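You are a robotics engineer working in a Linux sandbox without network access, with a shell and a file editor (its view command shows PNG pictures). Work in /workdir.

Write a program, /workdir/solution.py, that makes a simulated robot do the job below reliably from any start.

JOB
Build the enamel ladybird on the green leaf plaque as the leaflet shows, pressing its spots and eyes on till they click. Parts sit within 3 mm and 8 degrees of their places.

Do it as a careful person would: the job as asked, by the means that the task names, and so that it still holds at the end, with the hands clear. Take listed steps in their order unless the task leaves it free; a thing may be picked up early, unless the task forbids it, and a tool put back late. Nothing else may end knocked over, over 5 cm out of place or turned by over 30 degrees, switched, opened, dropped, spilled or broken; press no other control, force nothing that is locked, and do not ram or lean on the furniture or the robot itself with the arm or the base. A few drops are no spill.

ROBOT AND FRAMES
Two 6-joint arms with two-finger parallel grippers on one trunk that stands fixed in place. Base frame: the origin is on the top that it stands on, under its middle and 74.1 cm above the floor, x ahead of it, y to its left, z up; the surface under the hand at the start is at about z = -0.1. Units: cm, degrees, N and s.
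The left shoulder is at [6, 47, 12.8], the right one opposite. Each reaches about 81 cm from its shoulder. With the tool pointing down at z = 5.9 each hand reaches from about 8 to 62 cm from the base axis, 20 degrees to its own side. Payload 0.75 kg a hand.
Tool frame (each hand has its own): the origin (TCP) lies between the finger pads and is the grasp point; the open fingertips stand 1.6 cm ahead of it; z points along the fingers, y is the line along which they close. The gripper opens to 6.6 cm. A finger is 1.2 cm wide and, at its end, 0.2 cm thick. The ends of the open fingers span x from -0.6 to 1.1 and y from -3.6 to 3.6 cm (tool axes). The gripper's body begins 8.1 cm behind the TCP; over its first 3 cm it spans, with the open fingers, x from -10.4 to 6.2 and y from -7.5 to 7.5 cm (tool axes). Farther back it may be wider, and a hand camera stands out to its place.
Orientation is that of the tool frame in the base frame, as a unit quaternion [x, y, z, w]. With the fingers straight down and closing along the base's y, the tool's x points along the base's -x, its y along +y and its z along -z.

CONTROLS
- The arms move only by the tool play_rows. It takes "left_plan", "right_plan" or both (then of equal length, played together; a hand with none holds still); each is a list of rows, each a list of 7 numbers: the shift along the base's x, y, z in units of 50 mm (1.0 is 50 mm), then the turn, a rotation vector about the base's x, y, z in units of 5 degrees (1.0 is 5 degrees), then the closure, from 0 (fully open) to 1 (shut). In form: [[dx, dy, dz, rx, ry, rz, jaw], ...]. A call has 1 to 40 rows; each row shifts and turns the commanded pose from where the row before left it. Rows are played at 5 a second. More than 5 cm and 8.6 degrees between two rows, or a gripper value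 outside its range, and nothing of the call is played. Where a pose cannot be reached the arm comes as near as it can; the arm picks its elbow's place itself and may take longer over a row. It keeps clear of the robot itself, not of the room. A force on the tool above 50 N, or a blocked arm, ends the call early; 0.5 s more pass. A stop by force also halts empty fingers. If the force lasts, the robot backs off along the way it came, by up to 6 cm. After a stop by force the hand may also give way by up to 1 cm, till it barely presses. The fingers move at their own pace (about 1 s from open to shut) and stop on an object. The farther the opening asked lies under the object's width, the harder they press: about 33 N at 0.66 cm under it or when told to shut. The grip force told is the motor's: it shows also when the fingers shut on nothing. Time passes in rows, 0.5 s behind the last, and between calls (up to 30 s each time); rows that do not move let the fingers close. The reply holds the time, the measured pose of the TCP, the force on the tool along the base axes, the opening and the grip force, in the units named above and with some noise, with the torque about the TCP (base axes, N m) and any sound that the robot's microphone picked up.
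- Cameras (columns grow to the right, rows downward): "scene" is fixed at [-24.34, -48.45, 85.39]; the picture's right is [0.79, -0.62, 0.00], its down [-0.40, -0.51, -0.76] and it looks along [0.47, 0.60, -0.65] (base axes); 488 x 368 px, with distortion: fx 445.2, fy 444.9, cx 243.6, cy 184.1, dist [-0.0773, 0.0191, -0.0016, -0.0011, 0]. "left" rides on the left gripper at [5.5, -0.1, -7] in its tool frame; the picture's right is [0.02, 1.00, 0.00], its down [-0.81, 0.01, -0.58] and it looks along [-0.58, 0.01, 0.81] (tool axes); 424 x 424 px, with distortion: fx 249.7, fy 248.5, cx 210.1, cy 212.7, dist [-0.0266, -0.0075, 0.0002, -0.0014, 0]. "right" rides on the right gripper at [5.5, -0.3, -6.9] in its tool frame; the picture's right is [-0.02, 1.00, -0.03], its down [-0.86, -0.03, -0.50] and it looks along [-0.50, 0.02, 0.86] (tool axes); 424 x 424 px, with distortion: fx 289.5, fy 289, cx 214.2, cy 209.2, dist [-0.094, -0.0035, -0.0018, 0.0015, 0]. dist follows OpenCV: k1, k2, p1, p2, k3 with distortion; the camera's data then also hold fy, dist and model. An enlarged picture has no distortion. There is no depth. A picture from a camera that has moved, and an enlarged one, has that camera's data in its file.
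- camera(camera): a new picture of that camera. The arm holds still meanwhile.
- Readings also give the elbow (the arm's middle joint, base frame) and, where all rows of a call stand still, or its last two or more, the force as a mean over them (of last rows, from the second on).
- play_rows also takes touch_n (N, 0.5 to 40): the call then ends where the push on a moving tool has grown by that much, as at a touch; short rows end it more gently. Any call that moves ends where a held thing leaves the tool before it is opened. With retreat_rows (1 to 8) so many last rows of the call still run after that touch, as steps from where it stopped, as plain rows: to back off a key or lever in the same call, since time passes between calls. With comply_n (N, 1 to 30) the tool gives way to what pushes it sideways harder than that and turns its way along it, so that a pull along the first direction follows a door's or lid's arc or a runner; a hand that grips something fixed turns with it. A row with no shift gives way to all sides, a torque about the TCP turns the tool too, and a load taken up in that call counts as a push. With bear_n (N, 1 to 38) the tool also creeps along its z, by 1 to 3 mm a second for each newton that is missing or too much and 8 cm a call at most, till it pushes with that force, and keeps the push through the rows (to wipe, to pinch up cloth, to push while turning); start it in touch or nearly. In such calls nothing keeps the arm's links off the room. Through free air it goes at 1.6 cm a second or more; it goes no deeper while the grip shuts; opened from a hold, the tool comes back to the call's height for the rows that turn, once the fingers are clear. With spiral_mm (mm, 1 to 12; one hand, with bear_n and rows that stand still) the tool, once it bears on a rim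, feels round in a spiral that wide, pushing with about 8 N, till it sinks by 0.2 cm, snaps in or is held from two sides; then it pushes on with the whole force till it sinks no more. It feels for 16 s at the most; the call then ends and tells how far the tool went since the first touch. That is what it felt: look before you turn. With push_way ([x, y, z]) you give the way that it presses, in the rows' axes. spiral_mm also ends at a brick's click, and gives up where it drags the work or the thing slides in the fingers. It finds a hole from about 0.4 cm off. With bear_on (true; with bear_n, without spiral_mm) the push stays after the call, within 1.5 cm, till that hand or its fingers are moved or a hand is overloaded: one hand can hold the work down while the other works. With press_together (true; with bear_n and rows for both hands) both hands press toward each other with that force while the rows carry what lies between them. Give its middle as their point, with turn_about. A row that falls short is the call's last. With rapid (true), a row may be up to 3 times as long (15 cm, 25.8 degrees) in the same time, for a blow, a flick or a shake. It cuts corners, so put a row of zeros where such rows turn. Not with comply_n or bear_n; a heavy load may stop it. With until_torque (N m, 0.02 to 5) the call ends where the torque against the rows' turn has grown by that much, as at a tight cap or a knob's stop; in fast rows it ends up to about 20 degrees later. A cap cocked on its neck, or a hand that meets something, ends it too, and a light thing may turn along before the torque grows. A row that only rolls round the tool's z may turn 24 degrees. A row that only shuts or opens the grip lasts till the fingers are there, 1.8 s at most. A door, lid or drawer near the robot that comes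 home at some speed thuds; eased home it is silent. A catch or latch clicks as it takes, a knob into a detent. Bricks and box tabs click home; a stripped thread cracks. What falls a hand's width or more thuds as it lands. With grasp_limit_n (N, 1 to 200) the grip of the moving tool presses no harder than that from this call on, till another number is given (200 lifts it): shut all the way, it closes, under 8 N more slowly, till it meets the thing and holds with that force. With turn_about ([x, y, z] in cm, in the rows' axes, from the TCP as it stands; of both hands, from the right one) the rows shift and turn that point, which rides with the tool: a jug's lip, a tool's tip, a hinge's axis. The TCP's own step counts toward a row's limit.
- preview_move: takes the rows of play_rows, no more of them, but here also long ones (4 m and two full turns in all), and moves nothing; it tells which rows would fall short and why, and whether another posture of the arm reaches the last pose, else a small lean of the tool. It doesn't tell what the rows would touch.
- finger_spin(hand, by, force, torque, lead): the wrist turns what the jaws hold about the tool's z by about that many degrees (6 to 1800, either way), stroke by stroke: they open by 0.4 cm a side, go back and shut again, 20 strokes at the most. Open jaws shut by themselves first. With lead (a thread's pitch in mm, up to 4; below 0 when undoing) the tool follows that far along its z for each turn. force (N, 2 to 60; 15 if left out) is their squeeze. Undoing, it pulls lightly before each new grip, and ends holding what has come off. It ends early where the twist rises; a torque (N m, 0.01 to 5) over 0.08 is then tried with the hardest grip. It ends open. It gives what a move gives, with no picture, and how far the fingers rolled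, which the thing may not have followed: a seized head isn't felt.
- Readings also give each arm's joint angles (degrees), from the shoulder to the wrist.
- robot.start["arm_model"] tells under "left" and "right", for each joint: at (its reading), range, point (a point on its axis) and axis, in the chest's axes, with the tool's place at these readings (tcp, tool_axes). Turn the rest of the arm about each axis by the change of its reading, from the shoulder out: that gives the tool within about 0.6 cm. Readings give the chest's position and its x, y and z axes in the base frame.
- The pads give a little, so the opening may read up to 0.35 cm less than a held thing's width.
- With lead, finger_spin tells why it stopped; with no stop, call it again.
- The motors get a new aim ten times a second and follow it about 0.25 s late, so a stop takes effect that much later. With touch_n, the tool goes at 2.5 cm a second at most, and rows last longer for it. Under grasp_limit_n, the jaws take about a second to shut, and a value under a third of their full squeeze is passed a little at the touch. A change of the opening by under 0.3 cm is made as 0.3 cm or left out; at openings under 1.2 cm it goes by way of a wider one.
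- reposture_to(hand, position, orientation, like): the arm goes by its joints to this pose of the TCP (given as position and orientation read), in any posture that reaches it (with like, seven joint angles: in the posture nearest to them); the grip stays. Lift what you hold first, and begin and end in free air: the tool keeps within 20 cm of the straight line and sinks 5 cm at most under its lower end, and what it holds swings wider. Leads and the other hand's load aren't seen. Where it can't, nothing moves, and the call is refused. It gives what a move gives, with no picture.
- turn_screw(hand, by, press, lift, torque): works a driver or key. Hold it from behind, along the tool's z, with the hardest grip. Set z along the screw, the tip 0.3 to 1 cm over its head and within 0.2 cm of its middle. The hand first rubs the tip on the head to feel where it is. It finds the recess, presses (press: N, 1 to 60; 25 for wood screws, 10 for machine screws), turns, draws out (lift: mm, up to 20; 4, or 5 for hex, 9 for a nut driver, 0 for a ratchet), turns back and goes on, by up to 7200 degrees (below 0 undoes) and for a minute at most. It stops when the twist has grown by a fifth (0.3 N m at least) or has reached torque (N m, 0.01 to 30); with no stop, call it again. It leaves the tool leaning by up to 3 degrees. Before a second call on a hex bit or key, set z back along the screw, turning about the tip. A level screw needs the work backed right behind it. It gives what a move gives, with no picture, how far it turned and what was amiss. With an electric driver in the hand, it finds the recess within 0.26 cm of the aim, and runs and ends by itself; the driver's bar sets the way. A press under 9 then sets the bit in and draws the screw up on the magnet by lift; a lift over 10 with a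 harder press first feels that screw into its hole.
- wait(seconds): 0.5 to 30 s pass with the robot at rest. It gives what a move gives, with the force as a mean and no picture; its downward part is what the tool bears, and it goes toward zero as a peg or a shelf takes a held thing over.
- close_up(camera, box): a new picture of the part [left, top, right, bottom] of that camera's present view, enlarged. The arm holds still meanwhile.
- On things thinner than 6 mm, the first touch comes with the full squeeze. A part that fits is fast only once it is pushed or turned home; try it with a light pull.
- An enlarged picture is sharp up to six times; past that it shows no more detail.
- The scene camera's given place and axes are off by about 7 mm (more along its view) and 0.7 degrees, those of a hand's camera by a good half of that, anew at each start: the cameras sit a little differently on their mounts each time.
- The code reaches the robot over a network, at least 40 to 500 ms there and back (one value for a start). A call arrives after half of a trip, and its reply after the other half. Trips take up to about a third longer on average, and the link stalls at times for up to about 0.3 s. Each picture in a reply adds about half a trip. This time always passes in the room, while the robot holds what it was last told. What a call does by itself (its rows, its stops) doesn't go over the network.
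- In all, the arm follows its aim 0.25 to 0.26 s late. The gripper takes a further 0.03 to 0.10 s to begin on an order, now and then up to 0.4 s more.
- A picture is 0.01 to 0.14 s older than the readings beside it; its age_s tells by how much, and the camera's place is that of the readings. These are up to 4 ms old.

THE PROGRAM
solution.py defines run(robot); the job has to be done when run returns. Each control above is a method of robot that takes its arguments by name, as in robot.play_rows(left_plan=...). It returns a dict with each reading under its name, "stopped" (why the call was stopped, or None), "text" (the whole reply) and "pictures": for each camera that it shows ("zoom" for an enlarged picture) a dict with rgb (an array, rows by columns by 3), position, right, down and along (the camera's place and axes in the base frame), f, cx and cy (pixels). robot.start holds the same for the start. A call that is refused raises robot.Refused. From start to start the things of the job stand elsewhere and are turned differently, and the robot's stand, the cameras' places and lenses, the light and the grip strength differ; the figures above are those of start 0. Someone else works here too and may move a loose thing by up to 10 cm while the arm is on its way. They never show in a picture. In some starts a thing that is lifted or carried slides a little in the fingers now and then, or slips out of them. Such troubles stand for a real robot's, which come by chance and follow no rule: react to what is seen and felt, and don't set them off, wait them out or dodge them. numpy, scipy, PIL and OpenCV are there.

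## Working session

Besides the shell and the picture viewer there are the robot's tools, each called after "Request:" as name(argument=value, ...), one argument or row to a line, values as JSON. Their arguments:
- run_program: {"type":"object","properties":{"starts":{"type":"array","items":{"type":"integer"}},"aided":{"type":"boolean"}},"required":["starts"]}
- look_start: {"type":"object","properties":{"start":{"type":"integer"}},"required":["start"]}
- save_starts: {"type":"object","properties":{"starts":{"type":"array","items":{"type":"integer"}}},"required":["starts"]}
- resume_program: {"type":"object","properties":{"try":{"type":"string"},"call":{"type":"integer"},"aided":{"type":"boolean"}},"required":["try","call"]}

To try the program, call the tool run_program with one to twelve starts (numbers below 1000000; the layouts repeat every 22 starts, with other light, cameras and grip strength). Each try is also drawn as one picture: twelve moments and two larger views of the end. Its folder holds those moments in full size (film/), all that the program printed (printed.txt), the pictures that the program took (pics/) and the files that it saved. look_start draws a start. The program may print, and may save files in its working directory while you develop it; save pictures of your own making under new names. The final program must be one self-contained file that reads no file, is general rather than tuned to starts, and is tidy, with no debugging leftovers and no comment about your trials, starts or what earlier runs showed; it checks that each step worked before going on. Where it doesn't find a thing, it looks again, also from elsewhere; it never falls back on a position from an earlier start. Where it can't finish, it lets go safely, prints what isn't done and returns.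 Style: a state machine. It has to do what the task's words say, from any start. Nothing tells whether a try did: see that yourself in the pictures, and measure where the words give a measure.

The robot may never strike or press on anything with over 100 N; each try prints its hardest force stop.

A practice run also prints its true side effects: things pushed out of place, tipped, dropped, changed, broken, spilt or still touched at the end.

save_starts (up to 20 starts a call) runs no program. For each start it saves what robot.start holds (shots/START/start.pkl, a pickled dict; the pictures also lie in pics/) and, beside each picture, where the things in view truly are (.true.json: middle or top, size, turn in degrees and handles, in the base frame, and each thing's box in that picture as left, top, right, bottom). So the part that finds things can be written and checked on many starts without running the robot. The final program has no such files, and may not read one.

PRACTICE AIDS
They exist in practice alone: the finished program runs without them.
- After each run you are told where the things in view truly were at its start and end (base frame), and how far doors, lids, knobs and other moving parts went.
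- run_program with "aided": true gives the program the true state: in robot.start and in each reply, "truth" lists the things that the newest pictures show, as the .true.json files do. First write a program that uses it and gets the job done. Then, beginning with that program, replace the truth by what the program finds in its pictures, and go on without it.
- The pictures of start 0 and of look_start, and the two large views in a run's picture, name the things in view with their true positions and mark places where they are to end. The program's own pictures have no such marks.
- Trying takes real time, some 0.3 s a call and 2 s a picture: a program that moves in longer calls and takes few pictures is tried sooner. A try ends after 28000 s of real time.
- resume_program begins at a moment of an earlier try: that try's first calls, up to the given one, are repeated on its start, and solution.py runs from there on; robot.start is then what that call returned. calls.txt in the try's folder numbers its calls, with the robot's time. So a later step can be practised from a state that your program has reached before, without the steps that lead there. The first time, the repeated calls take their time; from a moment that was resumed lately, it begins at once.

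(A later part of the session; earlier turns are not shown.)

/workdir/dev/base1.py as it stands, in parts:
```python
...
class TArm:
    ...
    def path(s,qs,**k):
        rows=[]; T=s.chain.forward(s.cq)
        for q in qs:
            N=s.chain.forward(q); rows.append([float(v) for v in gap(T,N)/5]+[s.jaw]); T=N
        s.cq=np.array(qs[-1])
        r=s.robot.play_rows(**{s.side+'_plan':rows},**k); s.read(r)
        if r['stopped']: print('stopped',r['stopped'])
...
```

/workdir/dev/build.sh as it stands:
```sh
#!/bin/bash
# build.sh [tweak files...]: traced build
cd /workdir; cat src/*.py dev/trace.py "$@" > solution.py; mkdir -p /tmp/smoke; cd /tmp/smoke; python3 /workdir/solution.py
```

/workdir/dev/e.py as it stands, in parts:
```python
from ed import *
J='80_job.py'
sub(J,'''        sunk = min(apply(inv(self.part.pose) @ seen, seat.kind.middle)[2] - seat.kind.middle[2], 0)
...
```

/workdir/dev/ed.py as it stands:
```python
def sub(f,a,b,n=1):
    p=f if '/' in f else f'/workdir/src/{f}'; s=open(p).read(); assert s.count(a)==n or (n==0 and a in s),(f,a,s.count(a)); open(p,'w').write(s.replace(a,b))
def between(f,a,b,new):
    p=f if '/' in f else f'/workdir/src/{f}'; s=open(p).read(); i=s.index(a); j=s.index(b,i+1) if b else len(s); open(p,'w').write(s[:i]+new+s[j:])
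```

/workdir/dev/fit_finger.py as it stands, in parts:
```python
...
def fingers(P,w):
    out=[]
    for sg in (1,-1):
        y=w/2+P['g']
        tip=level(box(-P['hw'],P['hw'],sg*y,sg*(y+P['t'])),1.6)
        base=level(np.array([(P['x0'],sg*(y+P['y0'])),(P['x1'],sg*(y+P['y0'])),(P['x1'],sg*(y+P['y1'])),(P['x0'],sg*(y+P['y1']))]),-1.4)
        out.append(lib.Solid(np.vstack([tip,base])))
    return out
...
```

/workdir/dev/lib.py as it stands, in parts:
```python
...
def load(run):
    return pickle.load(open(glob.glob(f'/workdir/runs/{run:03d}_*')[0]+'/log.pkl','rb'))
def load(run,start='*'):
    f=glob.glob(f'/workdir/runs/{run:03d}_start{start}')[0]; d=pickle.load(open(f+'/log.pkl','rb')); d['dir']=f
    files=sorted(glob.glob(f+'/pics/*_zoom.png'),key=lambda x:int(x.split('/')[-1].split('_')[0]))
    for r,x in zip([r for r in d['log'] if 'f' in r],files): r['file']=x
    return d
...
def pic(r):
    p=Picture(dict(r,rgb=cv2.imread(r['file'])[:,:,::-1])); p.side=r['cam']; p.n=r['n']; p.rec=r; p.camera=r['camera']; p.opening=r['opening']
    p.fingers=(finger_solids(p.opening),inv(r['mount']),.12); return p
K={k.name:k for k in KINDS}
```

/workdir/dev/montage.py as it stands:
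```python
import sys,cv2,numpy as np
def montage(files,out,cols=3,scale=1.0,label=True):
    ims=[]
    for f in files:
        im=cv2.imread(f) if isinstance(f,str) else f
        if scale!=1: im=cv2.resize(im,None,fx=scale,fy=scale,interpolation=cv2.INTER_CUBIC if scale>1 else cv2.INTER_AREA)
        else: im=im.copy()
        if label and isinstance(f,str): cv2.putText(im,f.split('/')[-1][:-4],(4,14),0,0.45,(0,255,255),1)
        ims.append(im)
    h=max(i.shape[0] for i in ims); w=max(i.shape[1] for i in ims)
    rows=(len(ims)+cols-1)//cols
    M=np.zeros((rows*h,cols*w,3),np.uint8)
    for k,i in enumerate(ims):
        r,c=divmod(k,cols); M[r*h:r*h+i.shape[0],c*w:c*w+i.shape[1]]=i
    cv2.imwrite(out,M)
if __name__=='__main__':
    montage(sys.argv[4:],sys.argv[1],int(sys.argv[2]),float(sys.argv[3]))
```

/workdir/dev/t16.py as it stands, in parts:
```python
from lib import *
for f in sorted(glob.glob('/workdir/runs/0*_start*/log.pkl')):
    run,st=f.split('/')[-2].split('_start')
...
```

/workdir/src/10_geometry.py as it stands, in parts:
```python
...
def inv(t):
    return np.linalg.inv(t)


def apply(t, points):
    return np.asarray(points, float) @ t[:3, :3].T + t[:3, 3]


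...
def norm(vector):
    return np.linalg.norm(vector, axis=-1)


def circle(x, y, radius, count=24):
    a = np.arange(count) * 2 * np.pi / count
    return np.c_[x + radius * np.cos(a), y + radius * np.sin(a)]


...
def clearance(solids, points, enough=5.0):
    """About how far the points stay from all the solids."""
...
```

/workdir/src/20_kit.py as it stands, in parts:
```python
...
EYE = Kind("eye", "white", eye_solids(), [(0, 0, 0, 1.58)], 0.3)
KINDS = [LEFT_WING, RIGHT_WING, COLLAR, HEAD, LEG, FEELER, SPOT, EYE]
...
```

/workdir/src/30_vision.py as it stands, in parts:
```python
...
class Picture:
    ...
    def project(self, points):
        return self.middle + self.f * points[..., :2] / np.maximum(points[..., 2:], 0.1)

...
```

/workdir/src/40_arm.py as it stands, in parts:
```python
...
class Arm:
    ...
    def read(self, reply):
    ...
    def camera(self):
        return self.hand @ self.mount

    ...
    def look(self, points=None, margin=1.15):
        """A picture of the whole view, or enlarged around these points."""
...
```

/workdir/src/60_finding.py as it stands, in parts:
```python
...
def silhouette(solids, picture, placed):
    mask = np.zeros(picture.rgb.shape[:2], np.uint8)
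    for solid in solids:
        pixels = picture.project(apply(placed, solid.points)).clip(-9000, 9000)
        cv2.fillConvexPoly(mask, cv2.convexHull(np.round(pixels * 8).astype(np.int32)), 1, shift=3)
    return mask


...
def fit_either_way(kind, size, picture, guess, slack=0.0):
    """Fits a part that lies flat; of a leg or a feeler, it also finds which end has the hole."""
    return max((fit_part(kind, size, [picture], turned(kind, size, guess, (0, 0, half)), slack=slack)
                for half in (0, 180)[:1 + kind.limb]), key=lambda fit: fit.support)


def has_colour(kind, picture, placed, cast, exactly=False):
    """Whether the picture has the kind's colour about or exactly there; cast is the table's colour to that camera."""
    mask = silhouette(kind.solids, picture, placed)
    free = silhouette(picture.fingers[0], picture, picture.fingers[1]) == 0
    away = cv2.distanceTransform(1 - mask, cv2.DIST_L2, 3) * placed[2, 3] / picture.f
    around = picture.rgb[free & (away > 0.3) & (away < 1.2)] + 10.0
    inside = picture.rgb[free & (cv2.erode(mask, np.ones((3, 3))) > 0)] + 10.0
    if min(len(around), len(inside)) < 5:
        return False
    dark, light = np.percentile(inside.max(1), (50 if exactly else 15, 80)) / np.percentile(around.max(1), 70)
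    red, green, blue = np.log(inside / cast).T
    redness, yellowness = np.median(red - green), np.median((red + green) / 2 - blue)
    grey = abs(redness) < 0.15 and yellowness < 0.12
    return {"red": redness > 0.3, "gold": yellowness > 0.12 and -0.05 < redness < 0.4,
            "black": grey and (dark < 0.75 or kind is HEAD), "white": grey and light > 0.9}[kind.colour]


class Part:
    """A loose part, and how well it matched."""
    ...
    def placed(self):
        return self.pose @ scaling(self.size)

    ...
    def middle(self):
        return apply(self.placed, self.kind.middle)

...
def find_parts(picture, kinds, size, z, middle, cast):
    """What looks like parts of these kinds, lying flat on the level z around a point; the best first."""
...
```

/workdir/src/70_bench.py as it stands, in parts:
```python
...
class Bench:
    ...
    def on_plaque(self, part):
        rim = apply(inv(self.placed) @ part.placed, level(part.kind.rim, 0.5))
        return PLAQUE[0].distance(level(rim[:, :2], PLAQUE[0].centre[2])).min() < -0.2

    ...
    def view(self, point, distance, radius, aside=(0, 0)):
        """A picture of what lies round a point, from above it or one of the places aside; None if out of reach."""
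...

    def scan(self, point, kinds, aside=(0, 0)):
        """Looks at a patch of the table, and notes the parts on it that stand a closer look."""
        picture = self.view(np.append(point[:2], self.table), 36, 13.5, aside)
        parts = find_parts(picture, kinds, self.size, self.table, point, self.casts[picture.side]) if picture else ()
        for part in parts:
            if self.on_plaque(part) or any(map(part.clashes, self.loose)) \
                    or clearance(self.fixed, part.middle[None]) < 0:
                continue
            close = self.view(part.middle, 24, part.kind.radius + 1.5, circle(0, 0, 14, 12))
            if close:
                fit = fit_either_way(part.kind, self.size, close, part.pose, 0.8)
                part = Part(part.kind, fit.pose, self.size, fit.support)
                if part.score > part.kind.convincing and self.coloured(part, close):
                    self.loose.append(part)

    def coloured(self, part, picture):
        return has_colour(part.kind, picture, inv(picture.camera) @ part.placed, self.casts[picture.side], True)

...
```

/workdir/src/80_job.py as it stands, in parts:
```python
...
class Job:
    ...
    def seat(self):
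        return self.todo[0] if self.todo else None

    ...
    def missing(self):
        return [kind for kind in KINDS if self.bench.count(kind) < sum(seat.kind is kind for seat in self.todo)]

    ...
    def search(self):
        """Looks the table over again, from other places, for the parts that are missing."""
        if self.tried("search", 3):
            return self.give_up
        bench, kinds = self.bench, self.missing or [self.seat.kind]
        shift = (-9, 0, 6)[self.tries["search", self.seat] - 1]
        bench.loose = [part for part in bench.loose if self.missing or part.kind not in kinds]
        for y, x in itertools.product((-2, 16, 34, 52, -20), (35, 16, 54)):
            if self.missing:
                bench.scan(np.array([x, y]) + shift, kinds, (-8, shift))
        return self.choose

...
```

View /workdir/view/m.png

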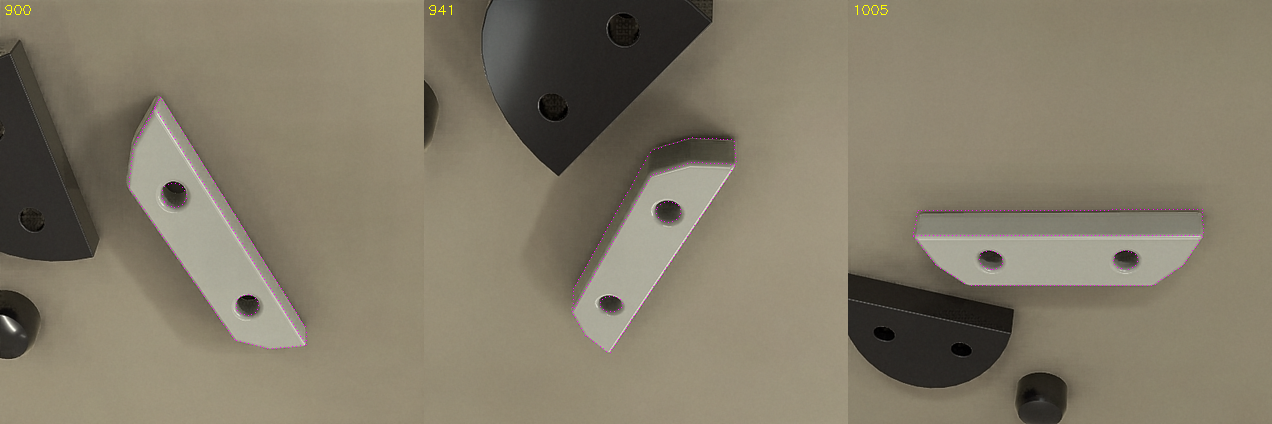

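```bash
cd /workdir && cp solution.py dev/solution_033.py && cat > dev/tw_survey.py <<'EOF'
def tweak(job):
    job.choose=job.finish; job.search=job.finish
EOF
dev/build.sh dev/tw_survey.py
```

```text
(no output)
```

Request:
run_program(
  starts=[185],
  aided=true,
)

```text
start 185: the program ran to its end; ended at 334 s after 156 calls; force stops 0; side effects: none; picture: runs/034_start185/film.png
truly, at the start (base frame, cm): leaf plaque middle [30.9, 11.8, 1.0], turned -56.0 degrees; ladybird leg middle [31.9, 47.3, -0.3], turned -4.0 degrees; ladybird leg middle [43.3, 34.6, -0.3], turned -1.0 degrees; ladybird leg middle [31.8, 36.1, -0.3], turned -5.0 degrees; ladybird leg middle [43.7, 48.5, -0.3], turned 36.0 degrees; ladybird leg middle [41.0, 41.5, -0.3], turned 26.0 degrees; ladybird leg middle [40.9, 37.6, -0.3], turned 6.0 degrees; ladybird feeler middle [34.5, 32.2, -0.3], turned -8.0 degrees; ladybird feeler middle [29.5, 44.0, -0.3], turned 3.0 degrees; right wing case middle [26.6, -19.0, -0.2], turned -101.0 degrees; left wing case middle [25.9, -8.6, -0.2], turned -106.0 degrees; ladybird collar middle [37.3, -10.6, -0.2], turned -90.0 degrees; ladybird head middle [41.1, -15.2, -0.2], turned -106.0 degrees; ladybird spot middle [54.2, -5.6, -0.1], turned 136.0 degrees; ladybird spot middle [56.4, -12.1, -0.1], turned 113.0 degrees; ladybird spot middle [22.8, 42.0, -0.1], turned 63.0 degrees
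truly, at the end (base frame, cm): leaf plaque middle [30.9, 11.8, 1.0], turned -56.0 degrees; ladybird leg middle [31.9, 47.3, -0.3], turned -4.0 degrees; ladybird leg middle [43.3, 34.6, -0.3], turned -1.0 degrees; ladybird leg middle [31.8, 36.1, -0.3], turned -5.0 degrees; ladybird leg middle [43.7, 48.5, -0.3], turned 36.0 degrees; ladybird leg middle [41.0, 41.5, -0.3], turned 26.0 degrees; ladybird leg middle [40.9, 37.6, -0.3], turned 6.0 degrees; ladybird feeler middle [34.5, 32.2, -0.3], turned -8.0 degrees; ladybird feeler middle [29.5, 44.0, -0.3], turned 3.0 degrees; right wing case middle [26.6, -19.0, -0.2], turned -101.0 degrees; left wing case middle [25.9, -8.6, -0.2], turned -106.0 degrees; ladybird collar middle [37.3, -10.6, -0.2], turned -90.0 degrees; ladybird head middle [41.1, -15.2, -0.2], turned -106.0 degrees; ladybird spot middle [54.2, -5.6, -0.1], turned 136.0 degrees; ladybird spot middle [56.4, -12.1, -0.1], turned 113.0 degrees; ladybird spot middle [22.8, 42.0, -0.1], turned 63.0 degrees
Not done: 6 x leg still to be fitted.
Not done: 2 x feeler still to be fitted.
Not done: 1 x left wing case still to be fitted.
Not done: 1 x right wing case still to be fitted.
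Not done: 1 x collar still to be fitted.
Not done: 1 x head still to be fitted.
Not done: 6 x spot still to be fitted.
Not done: 2 x eye still to be fitted.
203s real
```

```bash
cd /workdir && cp dev/solution_033.py solution.py && cat runs/034_start185/trace.txt && python - <<'EOF'
import glob,cv2,numpy as np
ims=[cv2.resize(cv2.imread(p),(230,230),interpolation=cv2.INTER_AREA) for p in sorted(glob.glob('runs/034_start185/ov/*.png'))]
ims+=[ims[0]*0]*(-len(ims)%7)
cv2.imwrite('view/m.png',np.vstack([np.hstack(ims[i:i+7]) for i in range(0,len(ims),7)]))
EOF
```

```text
[0] 0s prepare (0, 'leg')
[14] 9s find_plaque (0, 'leg')
[16] 14s calibrate (0, 'leg')
[ 1.46  0.59 -0.18 -3.09  1.79 -4.2   0.39  0.3  -0.26  0.42 -0.2  -0.07  0.35  0.1   0.24 -1.15  2.29 -0.01 -0.21  0.04 -0.23 -0.18  0.05  0.09 -0.82  0.95 30.05 11.79 33.8 ] [ 4.  1.  1.  6.  4.  6.  3.  4. 28. 11.  3.  6. 11.  2.  6. 10. 13.  3.  7.  3.]
[53] 68s survey (0, 'leg')
  #76 scan sup 0.89/143 x [-0.01  0.04 -0.02]
  #78 scan sup 0.92/92 x [-0.03  0.03  0.01]
  #80 scan sup 0.94/141 x [-0.04  0.07 -0.02]
  #84 scan sup 0.70/202 x [ 0.06  0.06 -0.03  0.33]
  #84 scan sup 0.47/205 x [-0.02  0.1  -0.01 -1.79]
  #86 scan sup 0.73/201 x [ 0.01  0.19 -0.01  0.84]
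  #86 scan sup 0.51/206 x [ 0.05  0.18 -0.   -1.54]
  #88 scan sup 0.73/201 x [ 0.01  0.12 -0.01  0.43]
  #88 scan sup 0.48/205 x [-0.06  0.04 -0.01 -1.44]
  #90 scan sup 0.88/184 x [ 0.02 -0.01 -0.04  0.53]
  #90 scan sup 0.64/192 x [-0.06 -0.01 -0.01  0.45]
  #92 scan sup 0.24/95 x [-0.32  0.26 -0.  ]
  #98 scan sup 0.77/91 x [-0.05  0.03 -0.01]
  #100 scan sup 0.41/142 x [ 0.23 -0.01 -0.  ]
  #104 scan sup 0.76/204 x [-0.01  0.04 -0.03 -0.84]
  #104 scan sup 0.57/206 x [ 0.05  0.12  0.01 -2.74]
  #106 scan sup 0.79/204 x [-0.01 -0.03 -0.05 -0.54]
  #106 scan sup 0.45/207 x [-0.01  0.01 -0.02 -1.13]
  #108 scan sup 0.81/192 x [-0.01 -0.01 -0.04 -0.73]
  #108 scan sup 0.51/199 x [-0.06  0.02 -0.01  0.7 ]
  #110 scan sup 0.86/200 x [ 0.05 -0.   -0.01  0.52]
  #110 scan sup 0.53/211 x [-0.09  0.01 -0.   -0.05]
  #126 scan sup 0.99/228 x [-0.15  0.01 -0.04  0.19]
  #131 scan sup 0.72/194 x [ 0.01  0.01 -0.02  0.46]
  #133 scan sup 0.93/126 x [ 0.03  0.03 -0.02]
  #137 scan sup 0.92/127 x [ 0.04 -0.03 -0.02]
  #139 scan sup 0.94/126 x [ 0.07  0.02 -0.02]
  #141 scan sup 0.94/128 x [ 0.04 -0.01 -0.02]
  #145 scan sup 1.00/250 x [-0.02 -0.04  0.02  0.11]
  #149 scan sup 0.78/193 x [-0.07 -0.05 -0.03  0.65]
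  #151 scan sup 0.98/200 x [-0.06  0.04 -0.04  0.34]
  #153 scan sup 0.34/82 x [-0.28  0.43 -0.  ]
   2 ['eye 18,40 0.92', 'feeler 29,44 0.88', 'feeler 34,32 0.81', 'head 40,-15 0.98', 'left wing case 25,-9 0.99', 'leg 31,47 0.70', 'leg 43,49 0.73', 'leg 40,42 0.73', 'leg 43,35 0.76', 'leg 40,38 0.79', 'leg 31,36 0.86', 'right wing case 26,-19 1.00', 'spot 22,42 0.89', 'spot 22,37 0.94', 'spot 43,-12 0.93', 'spot 48,-3 0.92', 'spot 55,-12 0.94', 'spot 53,-6 0.94']
[154] 198s finish (0, 'leg')
[156] 203s report (0, 'leg')
```

View /workdir/view/m.png

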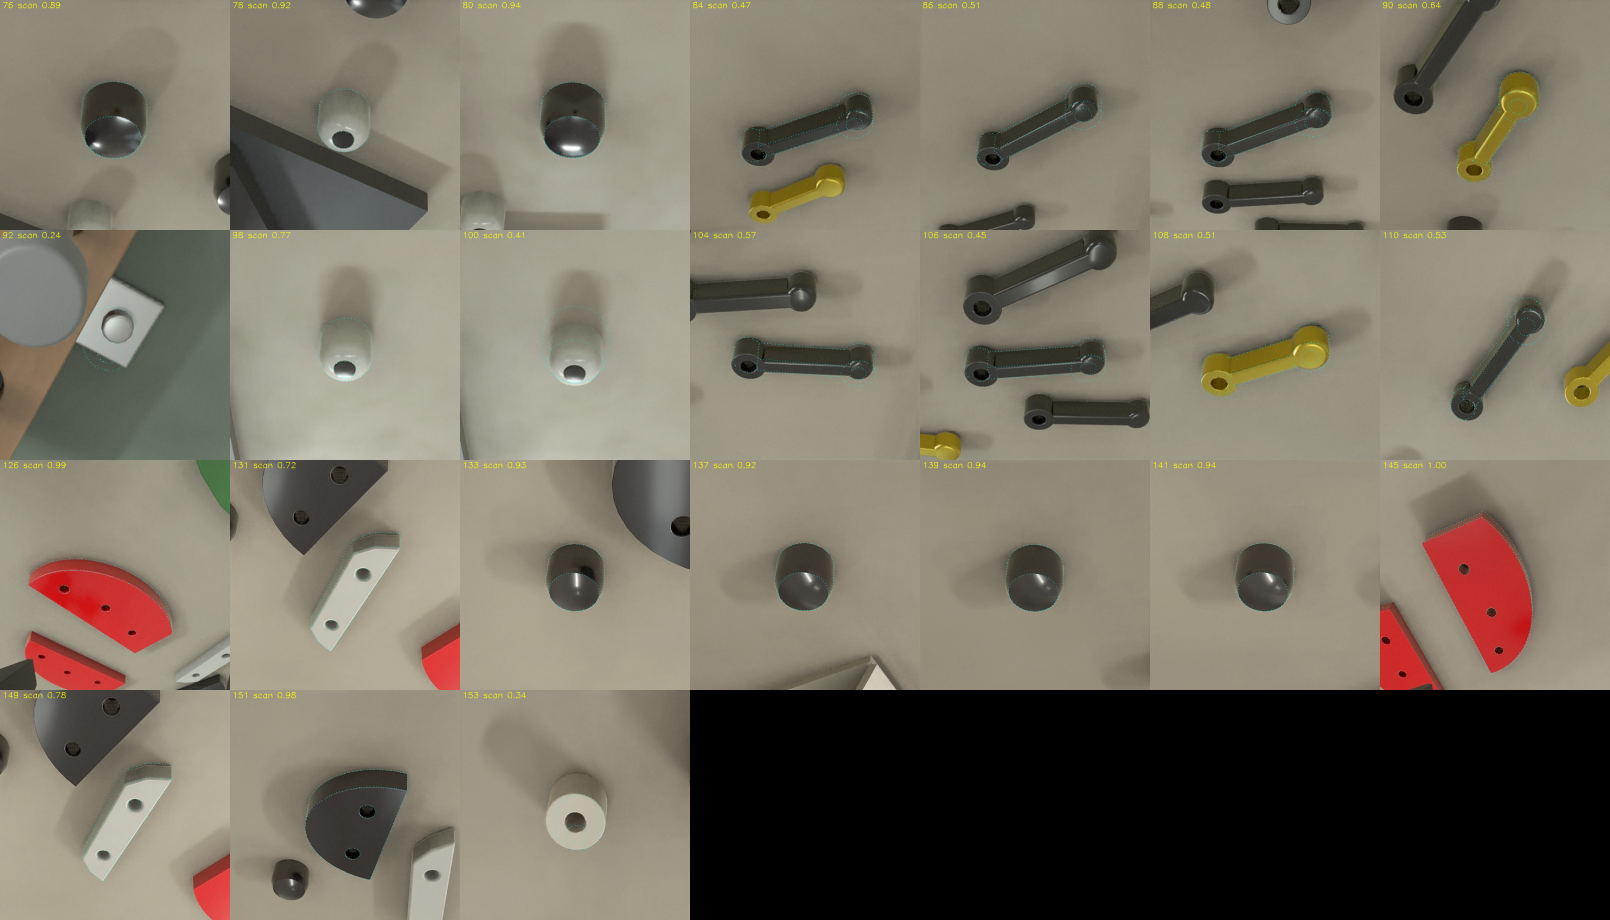

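```bash
cd /workdir/dev && cat > thr.py <<'EOF'
from lib import *
import re,os
from multiprocessing import Pool
def one(f):
    run,st=int(f.split('/')[-1][:3]),f.split('start')[-1]
    d=load(run,st); L=[r for r in d['log'] if 'file' in r]
    if not L or 'loose' not in L[0]: return []
    sup={}
    for m in re.finditer(r'#(\d+) scan sup ([\d.]+)/(\d+) x (.*)',open(f+'/trace.txt').read()): sup.setdefault(int(m[1]),[]).append((float(m[2]),int(m[3])))
    out=[]
    for a,b in zip(L,L[1:]):
        if a['n'] in sup and a['state']=='survey':
            acc=b['loose'][-1][0] if len(b['loose'])>len(a['loose']) else None
            out.append((run,st,a['n'],max(sup[a['n']]),len(sup[a['n']]),acc,f+f"/ov/{a['n']:04d}scan.png"))
    return out
fs=[f for f in sorted(glob.glob('/workdir/runs/0*')) if int(f.split('/')[-1][:3])>=20 and os.path.exists(f+'/log.pkl')]
R=[r for o in map(one,fs) for r in o]; print(len(fs),len(R))
for k in KINDS:
    v=sorted(r[3][0] for r in R if r[5]==k.name); print(k.name,k.convincing,len(v),np.percentile(v,[0,2,10,50]))
rej=sorted([r for r in R if r[5] is None],key=lambda r:-r[3][0]); print(len(rej),np.histogram([r[3][0] for r in rej],np.arange(0,1.01,.1))[0])
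ims=[]
for r in rej[:72]:
    im=cv2.imread(r[6])
    if im is None: continue
    im=cv2.resize(im,(180,180),interpolation=cv2.INTER_AREA); im[:16]=0; cv2.putText(im,f'{r[1]} {r[3][0]:.2f}/{r[3][1]} x{r[4]}',(2,12),0,.45,(0,255,255),1); ims.append(im)
ims+=[ims[0]*0]*(-len(ims)%9)
cv2.imwrite('/workdir/view/m.png',np.vstack([np.hstack(ims[i:i+9]) for i in range(0,len(ims),9)]))
EOF
python thr.py
```

```text
88 2025
left wing case 0.8 87 [0.86  0.889 0.956 0.99 ]
right wing case 0.8 84 [0.81  0.917 0.95  0.99 ]
collar 0.8 86 [0.8   0.827 0.85  0.925]
head 0.8 87 [0.85  0.867 0.896 0.97 ]
leg 0.7 518 [0.7   0.72  0.74  0.825]
feeler 0.7 169 [0.72 0.77 0.81 0.88]
spot 0.5 522 [0.63 0.7  0.85 0.93]
eye 0.8 166 [0.62  0.826 0.88  0.94 ]
306 [  3  19 107  82  49  21  12  10   3   0]
```

View /workdir/view/m.png

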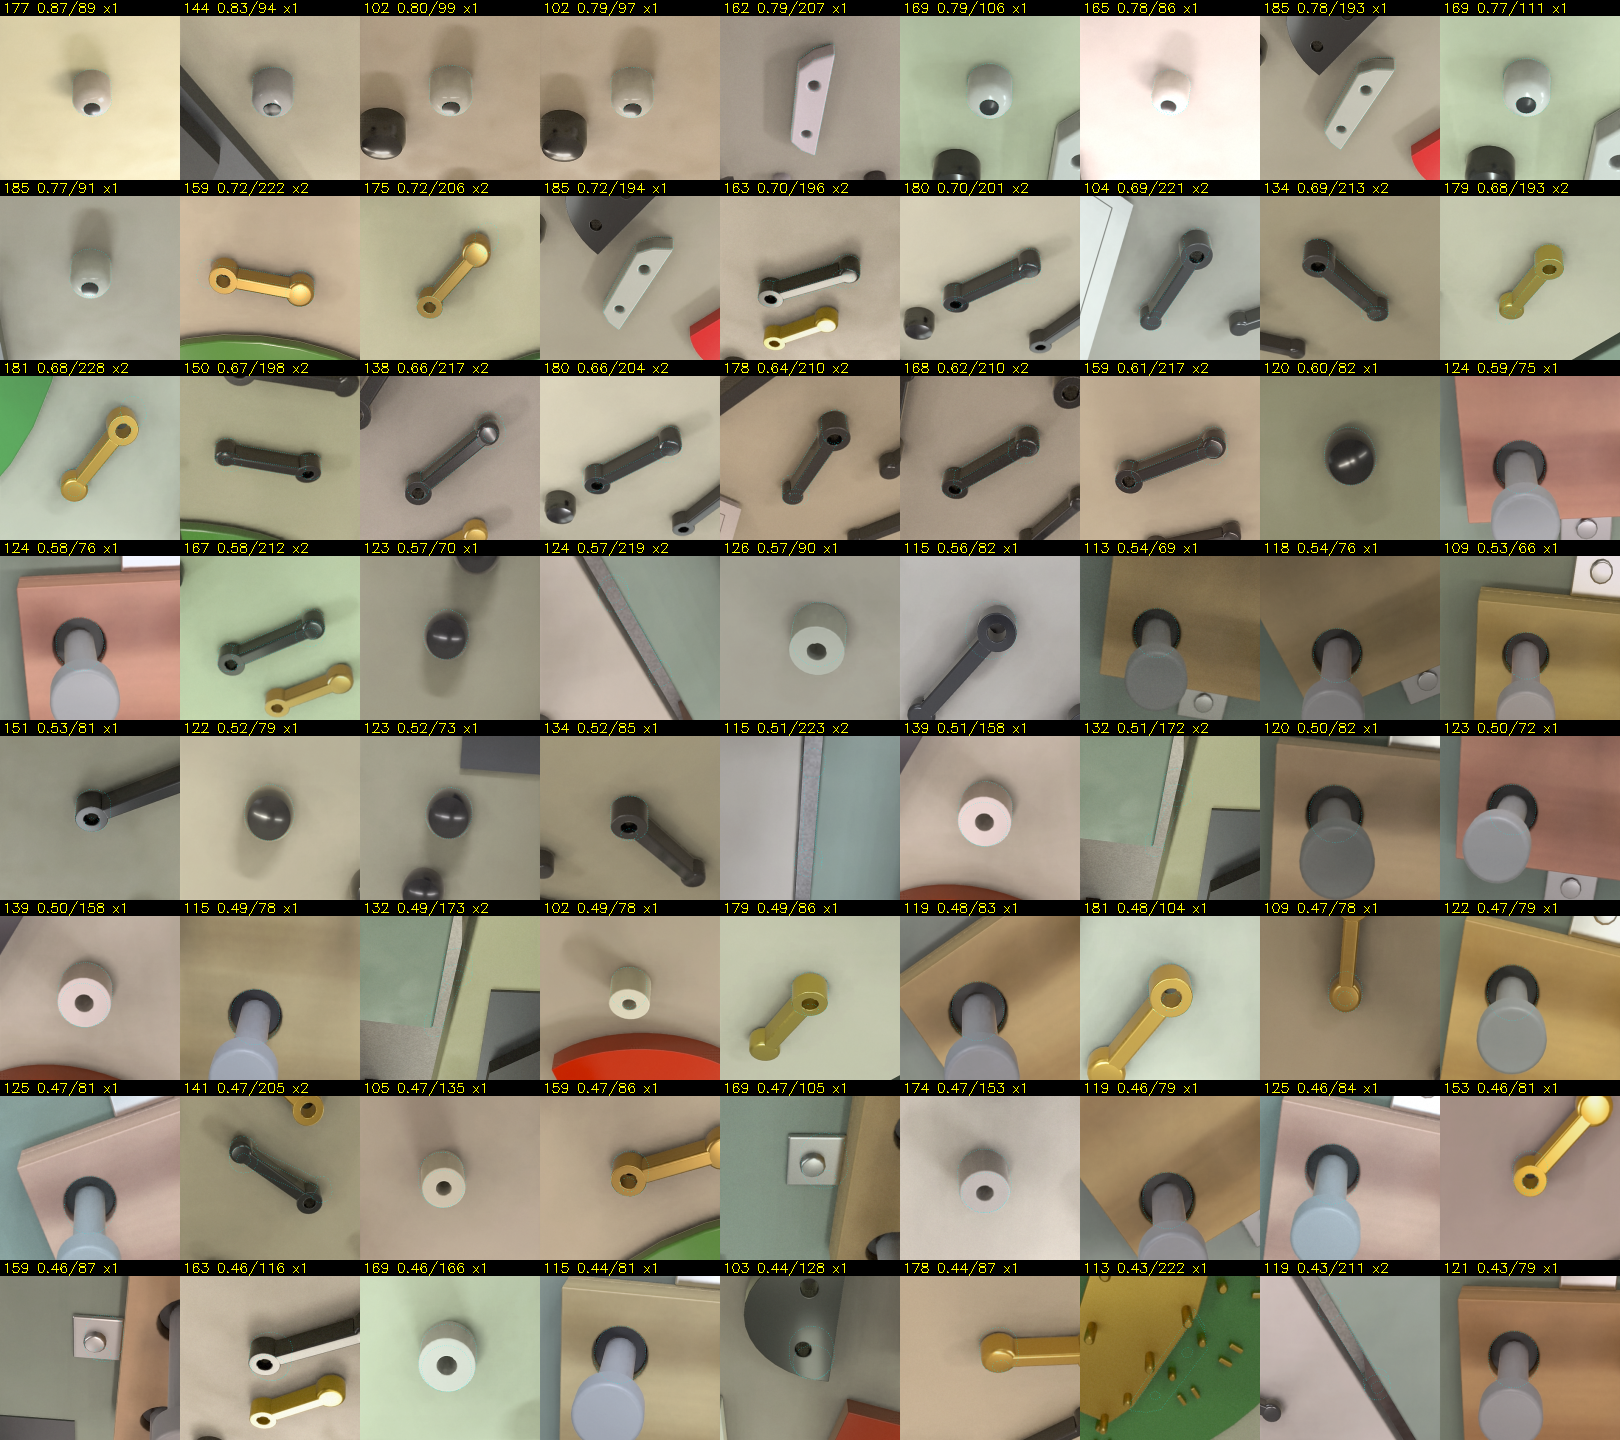

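```bash
cd /workdir/dev && cat > col.py <<'EOF'
from lib import *
import re,os
def stats(kind,picture,placed,cast):
    mask = silhouette(kind.solids, picture, placed)
    free = silhouette(picture.fingers[0], picture, picture.fingers[1]) == 0
    away = cv2.distanceTransform(1 - mask, cv2.DIST_L2, 3) * placed[2, 3] / picture.f
    around = picture.rgb[free & (away > 0.3) & (away < 1.2)] + 10.0
    inside = picture.rgb[free & (cv2.erode(mask, np.ones((3, 3))) > 0)] + 10.0
    dark, light = np.percentile(inside.max(1), (50, 80)) / np.percentile(around.max(1), 70)
    red, green, blue = np.log(inside / cast).T
    return dark,light,np.median(red - green), np.median((red + green) / 2 - blue)
S={k.name:[] for k in KINDS}; W={k.name:[] for k in KINDS}
for f in [f for f in sorted(glob.glob('/workdir/runs/0*')) if int(f.split('/')[-1][:3])>=20 and os.path.exists(f+'/log.pkl')]:
    run,st=int(f.split('/')[-1][:3]),f.split('start')[-1]
    d=load(run,st); L=[r for r in d['log'] if 'file' in r]
    if not L or 'loose' not in L[0]: continue
    ns={int(m[1]) for m in re.finditer(r'#(\d+) scan sup',open(f+'/trace.txt').read())}
    first=([r for r in L if r['state']=='pick'] or L[-1:])[0]
    parts=[Part(K[k],w,first['size'],s) for k,w,s in first['loose']]
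    for q in parts:
        if q.kind is EYE and q.score<.8: print('low eye',run,st,q.middle,q.score)
    for r in L:
        if r['n'] in ns and r['n']<first['n']:
            p=pic(r)
            for q in parts:
                if norm(p.project(apply(inv(p.camera),q.middle))-212)<30 and q.score>q.kind.convincing:
                    S[q.kind.name].append(stats(q.kind,p,inv(p.camera)@q.placed,r['cast']))
for k,v in S.items():
    print(k,len(v)); 
    for nm,c in zip(('dark','light','red','yellow'),np.array(v).T): print('   ',nm,np.percentile(c,[0,2,10,50,90,98,100]))
EOF
python col.py
```

```text
low eye 21 109 [34.047 26.47  -0.018] 0.620253164556962
left wing case 2
    dark [1.046 1.052 1.077 1.2   1.324 1.348 1.355]
    light [1.281 1.283 1.293 1.341 1.389 1.399 1.401]
    red [0.485 0.485 0.487 0.494 0.501 0.502 0.503]
    yellow [0.253 0.257 0.272 0.346 0.42  0.435 0.438]
right wing case 0
collar 2
    dark [1.065 1.07  1.087 1.171 1.256 1.273 1.277]
    light [1.124 1.128 1.146 1.232 1.318 1.335 1.339]
    red [-0.047 -0.047 -0.045 -0.036 -0.028 -0.026 -0.025]
    yellow [-0.177 -0.177 -0.177 -0.174 -0.171 -0.171 -0.17 ]
head 23
    dark [0.229 0.239 0.27  0.327 0.358 0.401 0.423]
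    light [0.244 0.251 0.283 0.356 0.389 0.471 0.483]
    red [-0.086 -0.08  -0.057 -0.016  0.018  0.026  0.028]
    yellow [-0.207 -0.204 -0.188 -0.107 -0.065 -0.049 -0.047]
leg 240
    dark [0.24  0.25  0.272 0.331 0.395 0.43  0.438]
    light [0.269 0.288 0.32  0.392 0.602 0.734 1.   ]
    red [-0.102 -0.076 -0.044 -0.012  0.029  0.046  0.05 ]
    yellow [-0.231 -0.223 -0.17  -0.111 -0.04  -0.004  0.034]
feeler 104
    dark [0.572 0.629 0.667 0.852 1.087 1.143 1.267]
    light [0.665 0.705 0.804 0.993 1.401 1.659 1.795]
    red [0.055 0.092 0.132 0.193 0.275 0.293 0.31 ]
    yellow [0.449 0.524 0.575 0.763 1.088 1.241 1.254]
spot 524
    dark [0.207 0.237 0.257 0.311 0.375 0.41  1.393]
    light [0.275 0.287 0.315 0.388 0.48  0.527 1.438]
    red [-0.127 -0.117 -0.049 -0.014  0.024  0.041  0.054]
    yellow [-0.217 -0.181 -0.134 -0.06   0.001  0.043  0.066]
eye 189
    dark [0.626 0.669 0.735 0.904 1.128 1.282 1.402]
    light [0.82  0.901 0.994 1.16  1.383 1.502 1.521]
    red [-0.111 -0.101 -0.068 -0.025  0.012  0.022  0.026]
    yellow [-0.228 -0.207 -0.165 -0.103 -0.033 -0.015  0.002]
```

```bash
cd /workdir/dev && cat > /tmp/e2.py <<'EOF'
import sys; sys.path.insert(0,'/workdir/dev')
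from ed import *
between('70_bench.py','    def scan(self, point','    def coloured(self','''    def scan(self, point, kinds, aside=(0, 0), lenience=0.0):
        """Looks at a patch of the table, and notes the parts on it that stand a closer look."""
        picture = self.view(np.append(point[:2], self.table), 36, 13.5, aside)
        parts = find_parts(picture, kinds, self.size, self.table, point, self.casts[picture.side]) if picture else ()
        for part in parts:
            if not (self.on_plaque(part) or any(map(part.clashes, self.loose))
                    or clearance(self.fixed, part.middle[None]) < 0):
                self._confirm(part, max(part.kind.convincing - lenience, 0.5))

    def _confirm(self, part, enough):
        """Looks closely at what seems to be a part, and from other sides too while that leaves it in doubt."""
        sides = circle(0, 0, 14, 12)
        while len(sides):
            close = self.view(part.middle, 24, part.kind.radius + 1.5, sides)
            if close is None:
                return
            fit = fit_either_way(part.kind, self.size, close, part.pose, 0.8)
            part = Part(part.kind, fit.pose, self.size, fit.support)
            if part.score > enough and self.coloured(part, close):
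                self.loose.append(part)
                return
            if part.score < 0.58:
                return
            sides = sides[np.argsort(norm(part.middle[:2] + sides - close.camera[:2, 3]))[5:]]

''')
sub('60_finding.py','grey = abs(redness) < 0.15 and','grey = -0.2 < redness < 0.15 and')
sub('60_finding.py','grey and light > 0.9}','grey and light > 0.78}')
sub('80_job.py','''        """Looks the table over again, from other places, for the parts that are missing."""''','''        """Looks the table over for the parts that are missing: each time from other places, and less strictly."""''')
sub('80_job.py','''        bench, kinds = self.bench, self.missing or [self.seat.kind]
        shift = (-9, 0, 6)[self.tries["search", self.seat] - 1]
''','''        bench, kinds, sweep = self.bench, self.missing or [self.seat.kind], self.tries["search", self.seat]
        shift = (-9, 0, 6)[sweep - 1]
''')
sub('80_job.py','kinds, (-8, shift))','kinds, (-8, shift), 0.04 * sweep)')
EOF
python /tmp/e2.py && cd /workdir && diff -r dev/src_033 src; dev/build.sh dev/tw_survey.py; cat src/*.py | awk 'length>120'
```

```text
diff -r dev/src_033/60_finding.py src/60_finding.py
112c112
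<     grey = abs(redness) < 0.15 and yellowness < 0.12
---
>     grey = -0.2 < redness < 0.15 and yellowness < 0.12
114c114
<             "black": grey and (dark < 0.75 or kind is HEAD), "white": grey and light > 0.9}[kind.colour]
---
>             "black": grey and (dark < 0.75 or kind is HEAD), "white": grey and light > 0.78}[kind.colour]
diff -r dev/src_033/70_bench.py src/70_bench.py
137c137
<     def scan(self, point, kinds, aside=(0, 0)):
---
>     def scan(self, point, kinds, aside=(0, 0), lenience=0.0):
142,150c142,160
<             if self.on_plaque(part) or any(map(part.clashes, self.loose)) \
<                     or clearance(self.fixed, part.middle[None]) < 0:
<                 continue
<             close = self.view(part.middle, 24, part.kind.radius + 1.5, circle(0, 0, 14, 12))
<             if close:
<                 fit = fit_either_way(part.kind, self.size, close, part.pose, 0.8)
<                 part = Part(part.kind, fit.pose, self.size, fit.support)
<                 if part.score > part.kind.convincing and self.coloured(part, close):
<                     self.loose.append(part)
---
>             if not (self.on_plaque(part) or any(map(part.clashes, self.loose))
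>                     or clearance(self.fixed, part.middle[None]) < 0):
>                 self._confirm(part, max(part.kind.convincing - lenience, 0.5))
> 
>     def _confirm(self, part, enough):
>         """Looks closely at what seems to be a part, and from other sides too while that leaves it in doubt."""
>         sides = circle(0, 0, 14, 12)
>         while len(sides):
>             close = self.view(part.middle, 24, part.kind.radius + 1.5, sides)
>             if close is None:
>                 return
>             fit = fit_either_way(part.kind, self.size, close, part.pose, 0.8)
>             part = Part(part.kind, fit.pose, self.size, fit.support)
>             if part.score > enough and self.coloured(part, close):
>                 self.loose.append(part)
>                 return
>             if part.score < 0.58:
>                 return
>             sides = sides[np.argsort(norm(part.middle[:2] + sides - close.camera[:2, 3]))[5:]]
diff -r dev/src_033/80_job.py src/80_job.py
149c149
<         """Looks the table over again, from other places, for the parts that are missing."""
---
>         """Looks the table over for the parts that are missing: each time from other places, and less strictly."""
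152,153c152,153
<         bench, kinds = self.bench, self.missing or [self.seat.kind]
<         shift = (-9, 0, 6)[self.tries["search", self.seat] - 1]
---
>         bench, kinds, sweep = self.bench, self.missing or [self.seat.kind], self.tries["search", self.seat]
>         shift = (-9, 0, 6)[sweep - 1]
157c157
<                 bench.scan(np.array([x, y]) + shift, kinds, (-8, shift))
---
>                 bench.scan(np.array([x, y]) + shift, kinds, (-8, shift), 0.04 * sweep)
```

Request:
run_program(
  starts=[185,102,169,180],
  aided=true,
)

```text
start 185: the program ran to its end; ended at 372 s after 166 calls; force stops 0; side effects: none; picture: runs/035_start185/film.png
truly, at the start (base frame, cm): leaf plaque middle [30.9, 11.8, 1.0], turned -56.0 degrees; ladybird leg middle [31.9, 47.3, -0.3], turned -4.0 degrees; ladybird leg middle [43.3, 34.6, -0.3], turned -1.0 degrees; ladybird leg middle [31.8, 36.1, -0.3], turned -5.0 degrees; ladybird leg middle [43.7, 48.5, -0.3], turned 36.0 degrees; ladybird leg middle [41.0, 41.5, -0.3], turned 26.0 degrees; ladybird leg middle [40.9, 37.6, -0.3], turned 6.0 degrees; ladybird feeler middle [34.5, 32.2, -0.3], turned -8.0 degrees; ladybird feeler middle [29.5, 44.0, -0.3], turned 3.0 degrees; right wing case middle [26.6, -19.0, -0.2], turned -101.0 degrees; left wing case middle [25.9, -8.6, -0.2], turned -106.0 degrees; ladybird collar middle [37.3, -10.6, -0.2], turned -90.0 degrees; ladybird head middle [41.1, -15.2, -0.2], turned -106.0 degrees; ladybird spot middle [54.2, -5.6, -0.1], turned 136.0 degrees; ladybird spot middle [56.4, -12.1, -0.1], turned 113.0 degrees; ladybird spot middle [22.8, 42.0, -0.1], turned 63.0 degrees
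truly, at the end (base frame, cm): leaf plaque middle [30.9, 11.8, 1.0], turned -56.0 degrees; ladybird leg middle [31.9, 47.3, -0.3], turned -4.0 degrees; ladybird leg middle [43.3, 34.6, -0.3], turned -1.0 degrees; ladybird leg middle [31.8, 36.1, -0.3], turned -5.0 degrees; ladybird leg middle [43.7, 48.5, -0.3], turned 36.0 degrees; ladybird leg middle [41.0, 41.5, -0.3], turned 26.0 degrees; ladybird leg middle [40.9, 37.6, -0.3], turned 6.0 degrees; ladybird feeler middle [34.5, 32.2, -0.3], turned -8.0 degrees; ladybird feeler middle [29.5, 44.0, -0.3], turned 3.0 degrees; right wing case middle [26.6, -19.0, -0.2], turned -101.0 degrees; left wing case middle [25.9, -8.6, -0.2], turned -106.0 degrees; ladybird collar middle [37.3, -10.6, -0.2], turned -90.0 degrees; ladybird head middle [41.1, -15.2, -0.2], turned -106.0 degrees; ladybird spot middle [54.2, -5.6, -0.1], turned 136.0 degrees; ladybird spot middle [56.4, -12.1, -0.1], turned 113.0 degrees; ladybird spot middle [22.8, 42.0, -0.1], turned 63.0 degrees
Not done: 6 x leg still to be fitted.
Not done: 2 x feeler still to be fitted.
Not done: 1 x left wing case still to be fitted.
Not done: 1 x right wing case still to be fitted.
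Not done: 1 x collar still to be fitted.
Not done: 1 x head still to be fitted.
Not done: 6 x spot still to be fitted.
Not done: 2 x eye still to be fitted.
242s real

start 102: the program ran to its end; ended at 339 s after 154 calls; force stops 0; side effects: none; picture: runs/035_start102/film.png
truly, at the start (base frame, cm): leaf plaque middle [33.9, 13.6, 1.7], turned -94.0 degrees; ladybird leg middle [28.8, 48.0, 0.3], turned 19.0 degrees; ladybird leg middle [29.3, 42.8, 0.3], turned -13.0 degrees; ladybird leg middle [28.3, 37.0, 0.3], turned 8.0 degrees; ladybird leg middle [44.0, 49.7, 0.3], turned -15.0 degrees; ladybird leg middle [37.3, 47.4, 0.3], turned -14.0 degrees; ladybird leg middle [37.3, 42.4, 0.3], turned -12.0 degrees; ladybird feeler middle [31.6, 31.4, 0.3], turned -2.0 degrees; ladybird feeler middle [48.0, 31.1, 0.3], turned -49.0 degrees; right wing case middle [34.6, -16.2, 0.4], turned -53.0 degrees; left wing case middle [27.3, -2.2, 0.4], turned -96.0 degrees; ladybird collar middle [43.0, -9.5, 0.4], turned -88.0 degrees; ladybird head middle [37.2, -5.4, 0.4], turned -82.0 degrees; ladybird spot middle [12.4, 33.2, 0.5], turned 54.0 degrees; ladybird spot middle [21.6, 33.6, 0.5], turned 132.0 degrees; ladybird spot middle [15.6, 30.0, 0.5], turned 147.0 degrees
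truly, at the end (base frame, cm): leaf plaque middle [33.9, 13.6, 1.7], turned -94.0 degrees; ladybird leg middle [28.8, 48.0, 0.3], turned 19.0 degrees; ladybird leg middle [29.3, 42.8, 0.3], turned -13.0 degrees; ladybird leg middle [28.3, 37.0, 0.3], turned 8.0 degrees; ladybird leg middle [44.0, 49.7, 0.3], turned -15.0 degrees; ladybird leg middle [37.3, 47.4, 0.3], turned -14.0 degrees; ladybird leg middle [37.3, 42.4, 0.3], turned -12.0 degrees; ladybird feeler middle [31.6, 31.4, 0.3], turned -2.0 degrees; ladybird feeler middle [48.0, 31.1, 0.3], turned -49.0 degrees; right wing case middle [34.6, -16.2, 0.4], turned -53.0 degrees; left wing case middle [27.3, -2.2, 0.4], turned -96.0 degrees; ladybird collar middle [43.0, -9.5, 0.4], turned -88.0 degrees; ladybird head middle [37.2, -5.4, 0.4], turned -82.0 degrees; ladybird spot middle [12.4, 33.2, 0.5], turned 54.0 degrees; ladybird spot middle [21.6, 33.6, 0.5], turned 132.0 degrees; ladybird spot middle [15.6, 30.0, 0.5], turned 147.0 degrees
Not done: 6 x leg still to be fitted.
Not done: 2 x feeler still to be fitted.
Not done: 1 x left wing case still to be fitted.
Not done: 1 x right wing case still to be fitted.
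Not done: 1 x collar still to be fitted.
Not done: 1 x head still to be fitted.
Not done: 6 x spot still to be fitted.
Not done: 2 x eye still to be fitted.
221s real

start 169: the program ran to its end; ended at 339 s after 155 calls; force stops 0; side effects: none; picture: runs/035_start169/film.png
truly, at the start (base frame, cm): leaf plaque middle [36.1, 10.6, 1.8], turned -90.0 degrees; ladybird leg middle [36.8, 46.2, 0.4], turned -6.0 degrees; ladybird leg middle [35.0, 42.4, 0.4], turned 18.0 degrees; ladybird leg middle [35.3, 33.8, 0.4], turned -36.0 degrees; ladybird leg middle [37.9, 27.7, 0.4], turned 21.0 degrees; ladybird leg middle [52.1, 36.0, 0.4], turned -22.0 degrees; ladybird leg middle [49.8, 32.6, 0.4], turned -1.0 degrees; ladybird feeler middle [56.8, 41.4, 0.4], turned -6.0 degrees; ladybird feeler middle [48.7, 26.5, 0.4], turned 0.0 degrees; right wing case middle [26.0, -17.3, 0.4], turned -93.0 degrees; left wing case middle [30.9, -7.3, 0.4], turned -115.0 degrees; ladybird collar middle [43.2, -9.4, 0.4], turned -100.0 degrees; ladybird head middle [37.2, -17.8, 0.4], turned -103.0 degrees; ladybird spot middle [16.6, 36.9, 0.6], turned 67.0 degrees; ladybird spot middle [27.9, 42.6, 0.6], turned 70.0 degrees; ladybird spot middle [20.5, 35.7, 0.6], turned 90.0 degrees
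truly, at the end (base frame, cm): leaf plaque middle [36.1, 10.6, 1.8], turned -90.0 degrees; ladybird leg middle [36.8, 46.2, 0.4], turned -6.0 degrees; ladybird leg middle [35.0, 42.4, 0.4], turned 18.0 degrees; ladybird leg middle [35.3, 33.8, 0.4], turned -36.0 degrees; ladybird leg middle [37.9, 27.7, 0.4], turned 21.0 degrees; ladybird leg middle [52.1, 36.0, 0.4], turned -22.0 degrees; ladybird leg middle [49.8, 32.6, 0.4], turned -1.0 degrees; ladybird feeler middle [56.8, 41.4, 0.4], turned -6.0 degrees; ladybird feeler middle [48.7, 26.5, 0.4], turned 0.0 degrees; right wing case middle [26.0, -17.3, 0.4], turned -93.0 degrees; left wing case middle [30.9, -7.3, 0.4], turned -115.0 degrees; ladybird collar middle [43.2, -9.4, 0.4], turned -100.0 degrees; ladybird head middle [37.2, -17.8, 0.4], turned -103.0 degrees; ladybird spot middle [16.6, 36.9, 0.6], turned 67.0 degrees; ladybird spot middle [27.9, 42.6, 0.6], turned 70.0 degrees; ladybird spot middle [20.5, 35.7, 0.6], turned 90.0 degrees
Not done: 6 x leg still to be fitted.
Not done: 2 x feeler still to be fitted.
Not done: 1 x left wing case still to be fitted.
Not done: 1 x right wing case still to be fitted.
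Not done: 1 x collar still to be fitted.
Not done: 1 x head still to be fitted.
Not done: 6 x spot still to be fitted.
Not done: 2 x eye still to be fitted.
224s real

start 180: the program ran to its end; ended at 366 s after 152 calls; force stops 0; side effects: none; picture: runs/035_start180/film.png
truly, at the start (base frame, cm): leaf plaque middle [29.2, 19.1, 0.8], turned -78.0 degrees; ladybird leg middle [26.7, 55.2, -0.5], turned 3.0 degrees; ladybird leg middle [28.7, 49.7, -0.5], turned 25.0 degrees; ladybird leg middle [27.0, 42.0, -0.5], turned -23.0 degrees; ladybird leg middle [40.8, 54.5, -0.5], turned -7.0 degrees; ladybird leg middle [39.1, 50.5, -0.5], turned 18.0 degrees; ladybird leg middle [39.5, 44.0, -0.5], turned -10.0 degrees; ladybird feeler middle [32.0, -10.8, -0.5], turned -66.0 degrees; ladybird feeler middle [39.8, 40.8, -0.5], turned -2.0 degrees; right wing case middle [22.2, -10.6, -0.4], turned -76.0 degrees; left wing case middle [16.8, 4.3, -0.4], turned -80.0 degrees; ladybird collar middle [30.8, 3.1, -0.4], turned -123.0 degrees; ladybird head middle [30.8, 36.5, -0.4], turned -19.0 degrees; ladybird spot middle [21.2, 54.3, -0.3], turned 88.0 degrees; ladybird spot middle [22.6, 39.8, -0.3], turned 73.0 degrees; ladybird spot middle [49.7, -11.5, -0.3], turned 65.0 degrees
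truly, at the end (base frame, cm): leaf plaque middle [29.2, 19.1, 0.8], turned -78.0 degrees; ladybird leg middle [26.7, 55.2, -0.5], turned 3.0 degrees; ladybird leg middle [28.7, 49.7, -0.5], turned 25.0 degrees; ladybird leg middle [27.0, 42.0, -0.5], turned -23.0 degrees; ladybird leg middle [40.8, 54.5, -0.5], turned -7.0 degrees; ladybird leg middle [39.1, 50.5, -0.5], turned 18.0 degrees; ladybird leg middle [39.5, 44.0, -0.5], turned -10.0 degrees; ladybird feeler middle [32.0, -10.8, -0.5], turned -66.0 degrees; ladybird feeler middle [39.8, 40.8, -0.5], turned -2.0 degrees; right wing case middle [22.2, -10.6, -0.4], turned -76.0 degrees; left wing case middle [16.8, 4.3, -0.4], turned -80.0 degrees; ladybird collar middle [30.8, 3.1, -0.4], turned -123.0 degrees; ladybird head middle [30.8, 36.5, -0.4], turned -19.0 degrees; ladybird spot middle [21.2, 54.3, -0.3], turned 88.0 degrees; ladybird spot middle [22.6, 39.8, -0.3], turned 73.0 degrees; ladybird spot middle [49.7, -11.5, -0.3], turned 65.0 degrees
Not done: 6 x leg still to be fitted.
Not done: 2 x feeler still to be fitted.
Not done: 1 x left wing case still to be fitted.
Not done: 1 x right wing case still to be fitted.
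Not done: 1 x collar still to be fitted.
Not done: 1 x head still to be fitted.
Not done: 6 x spot still to be fitted.
Not done: 2 x eye still to be fitted.
230s real
```

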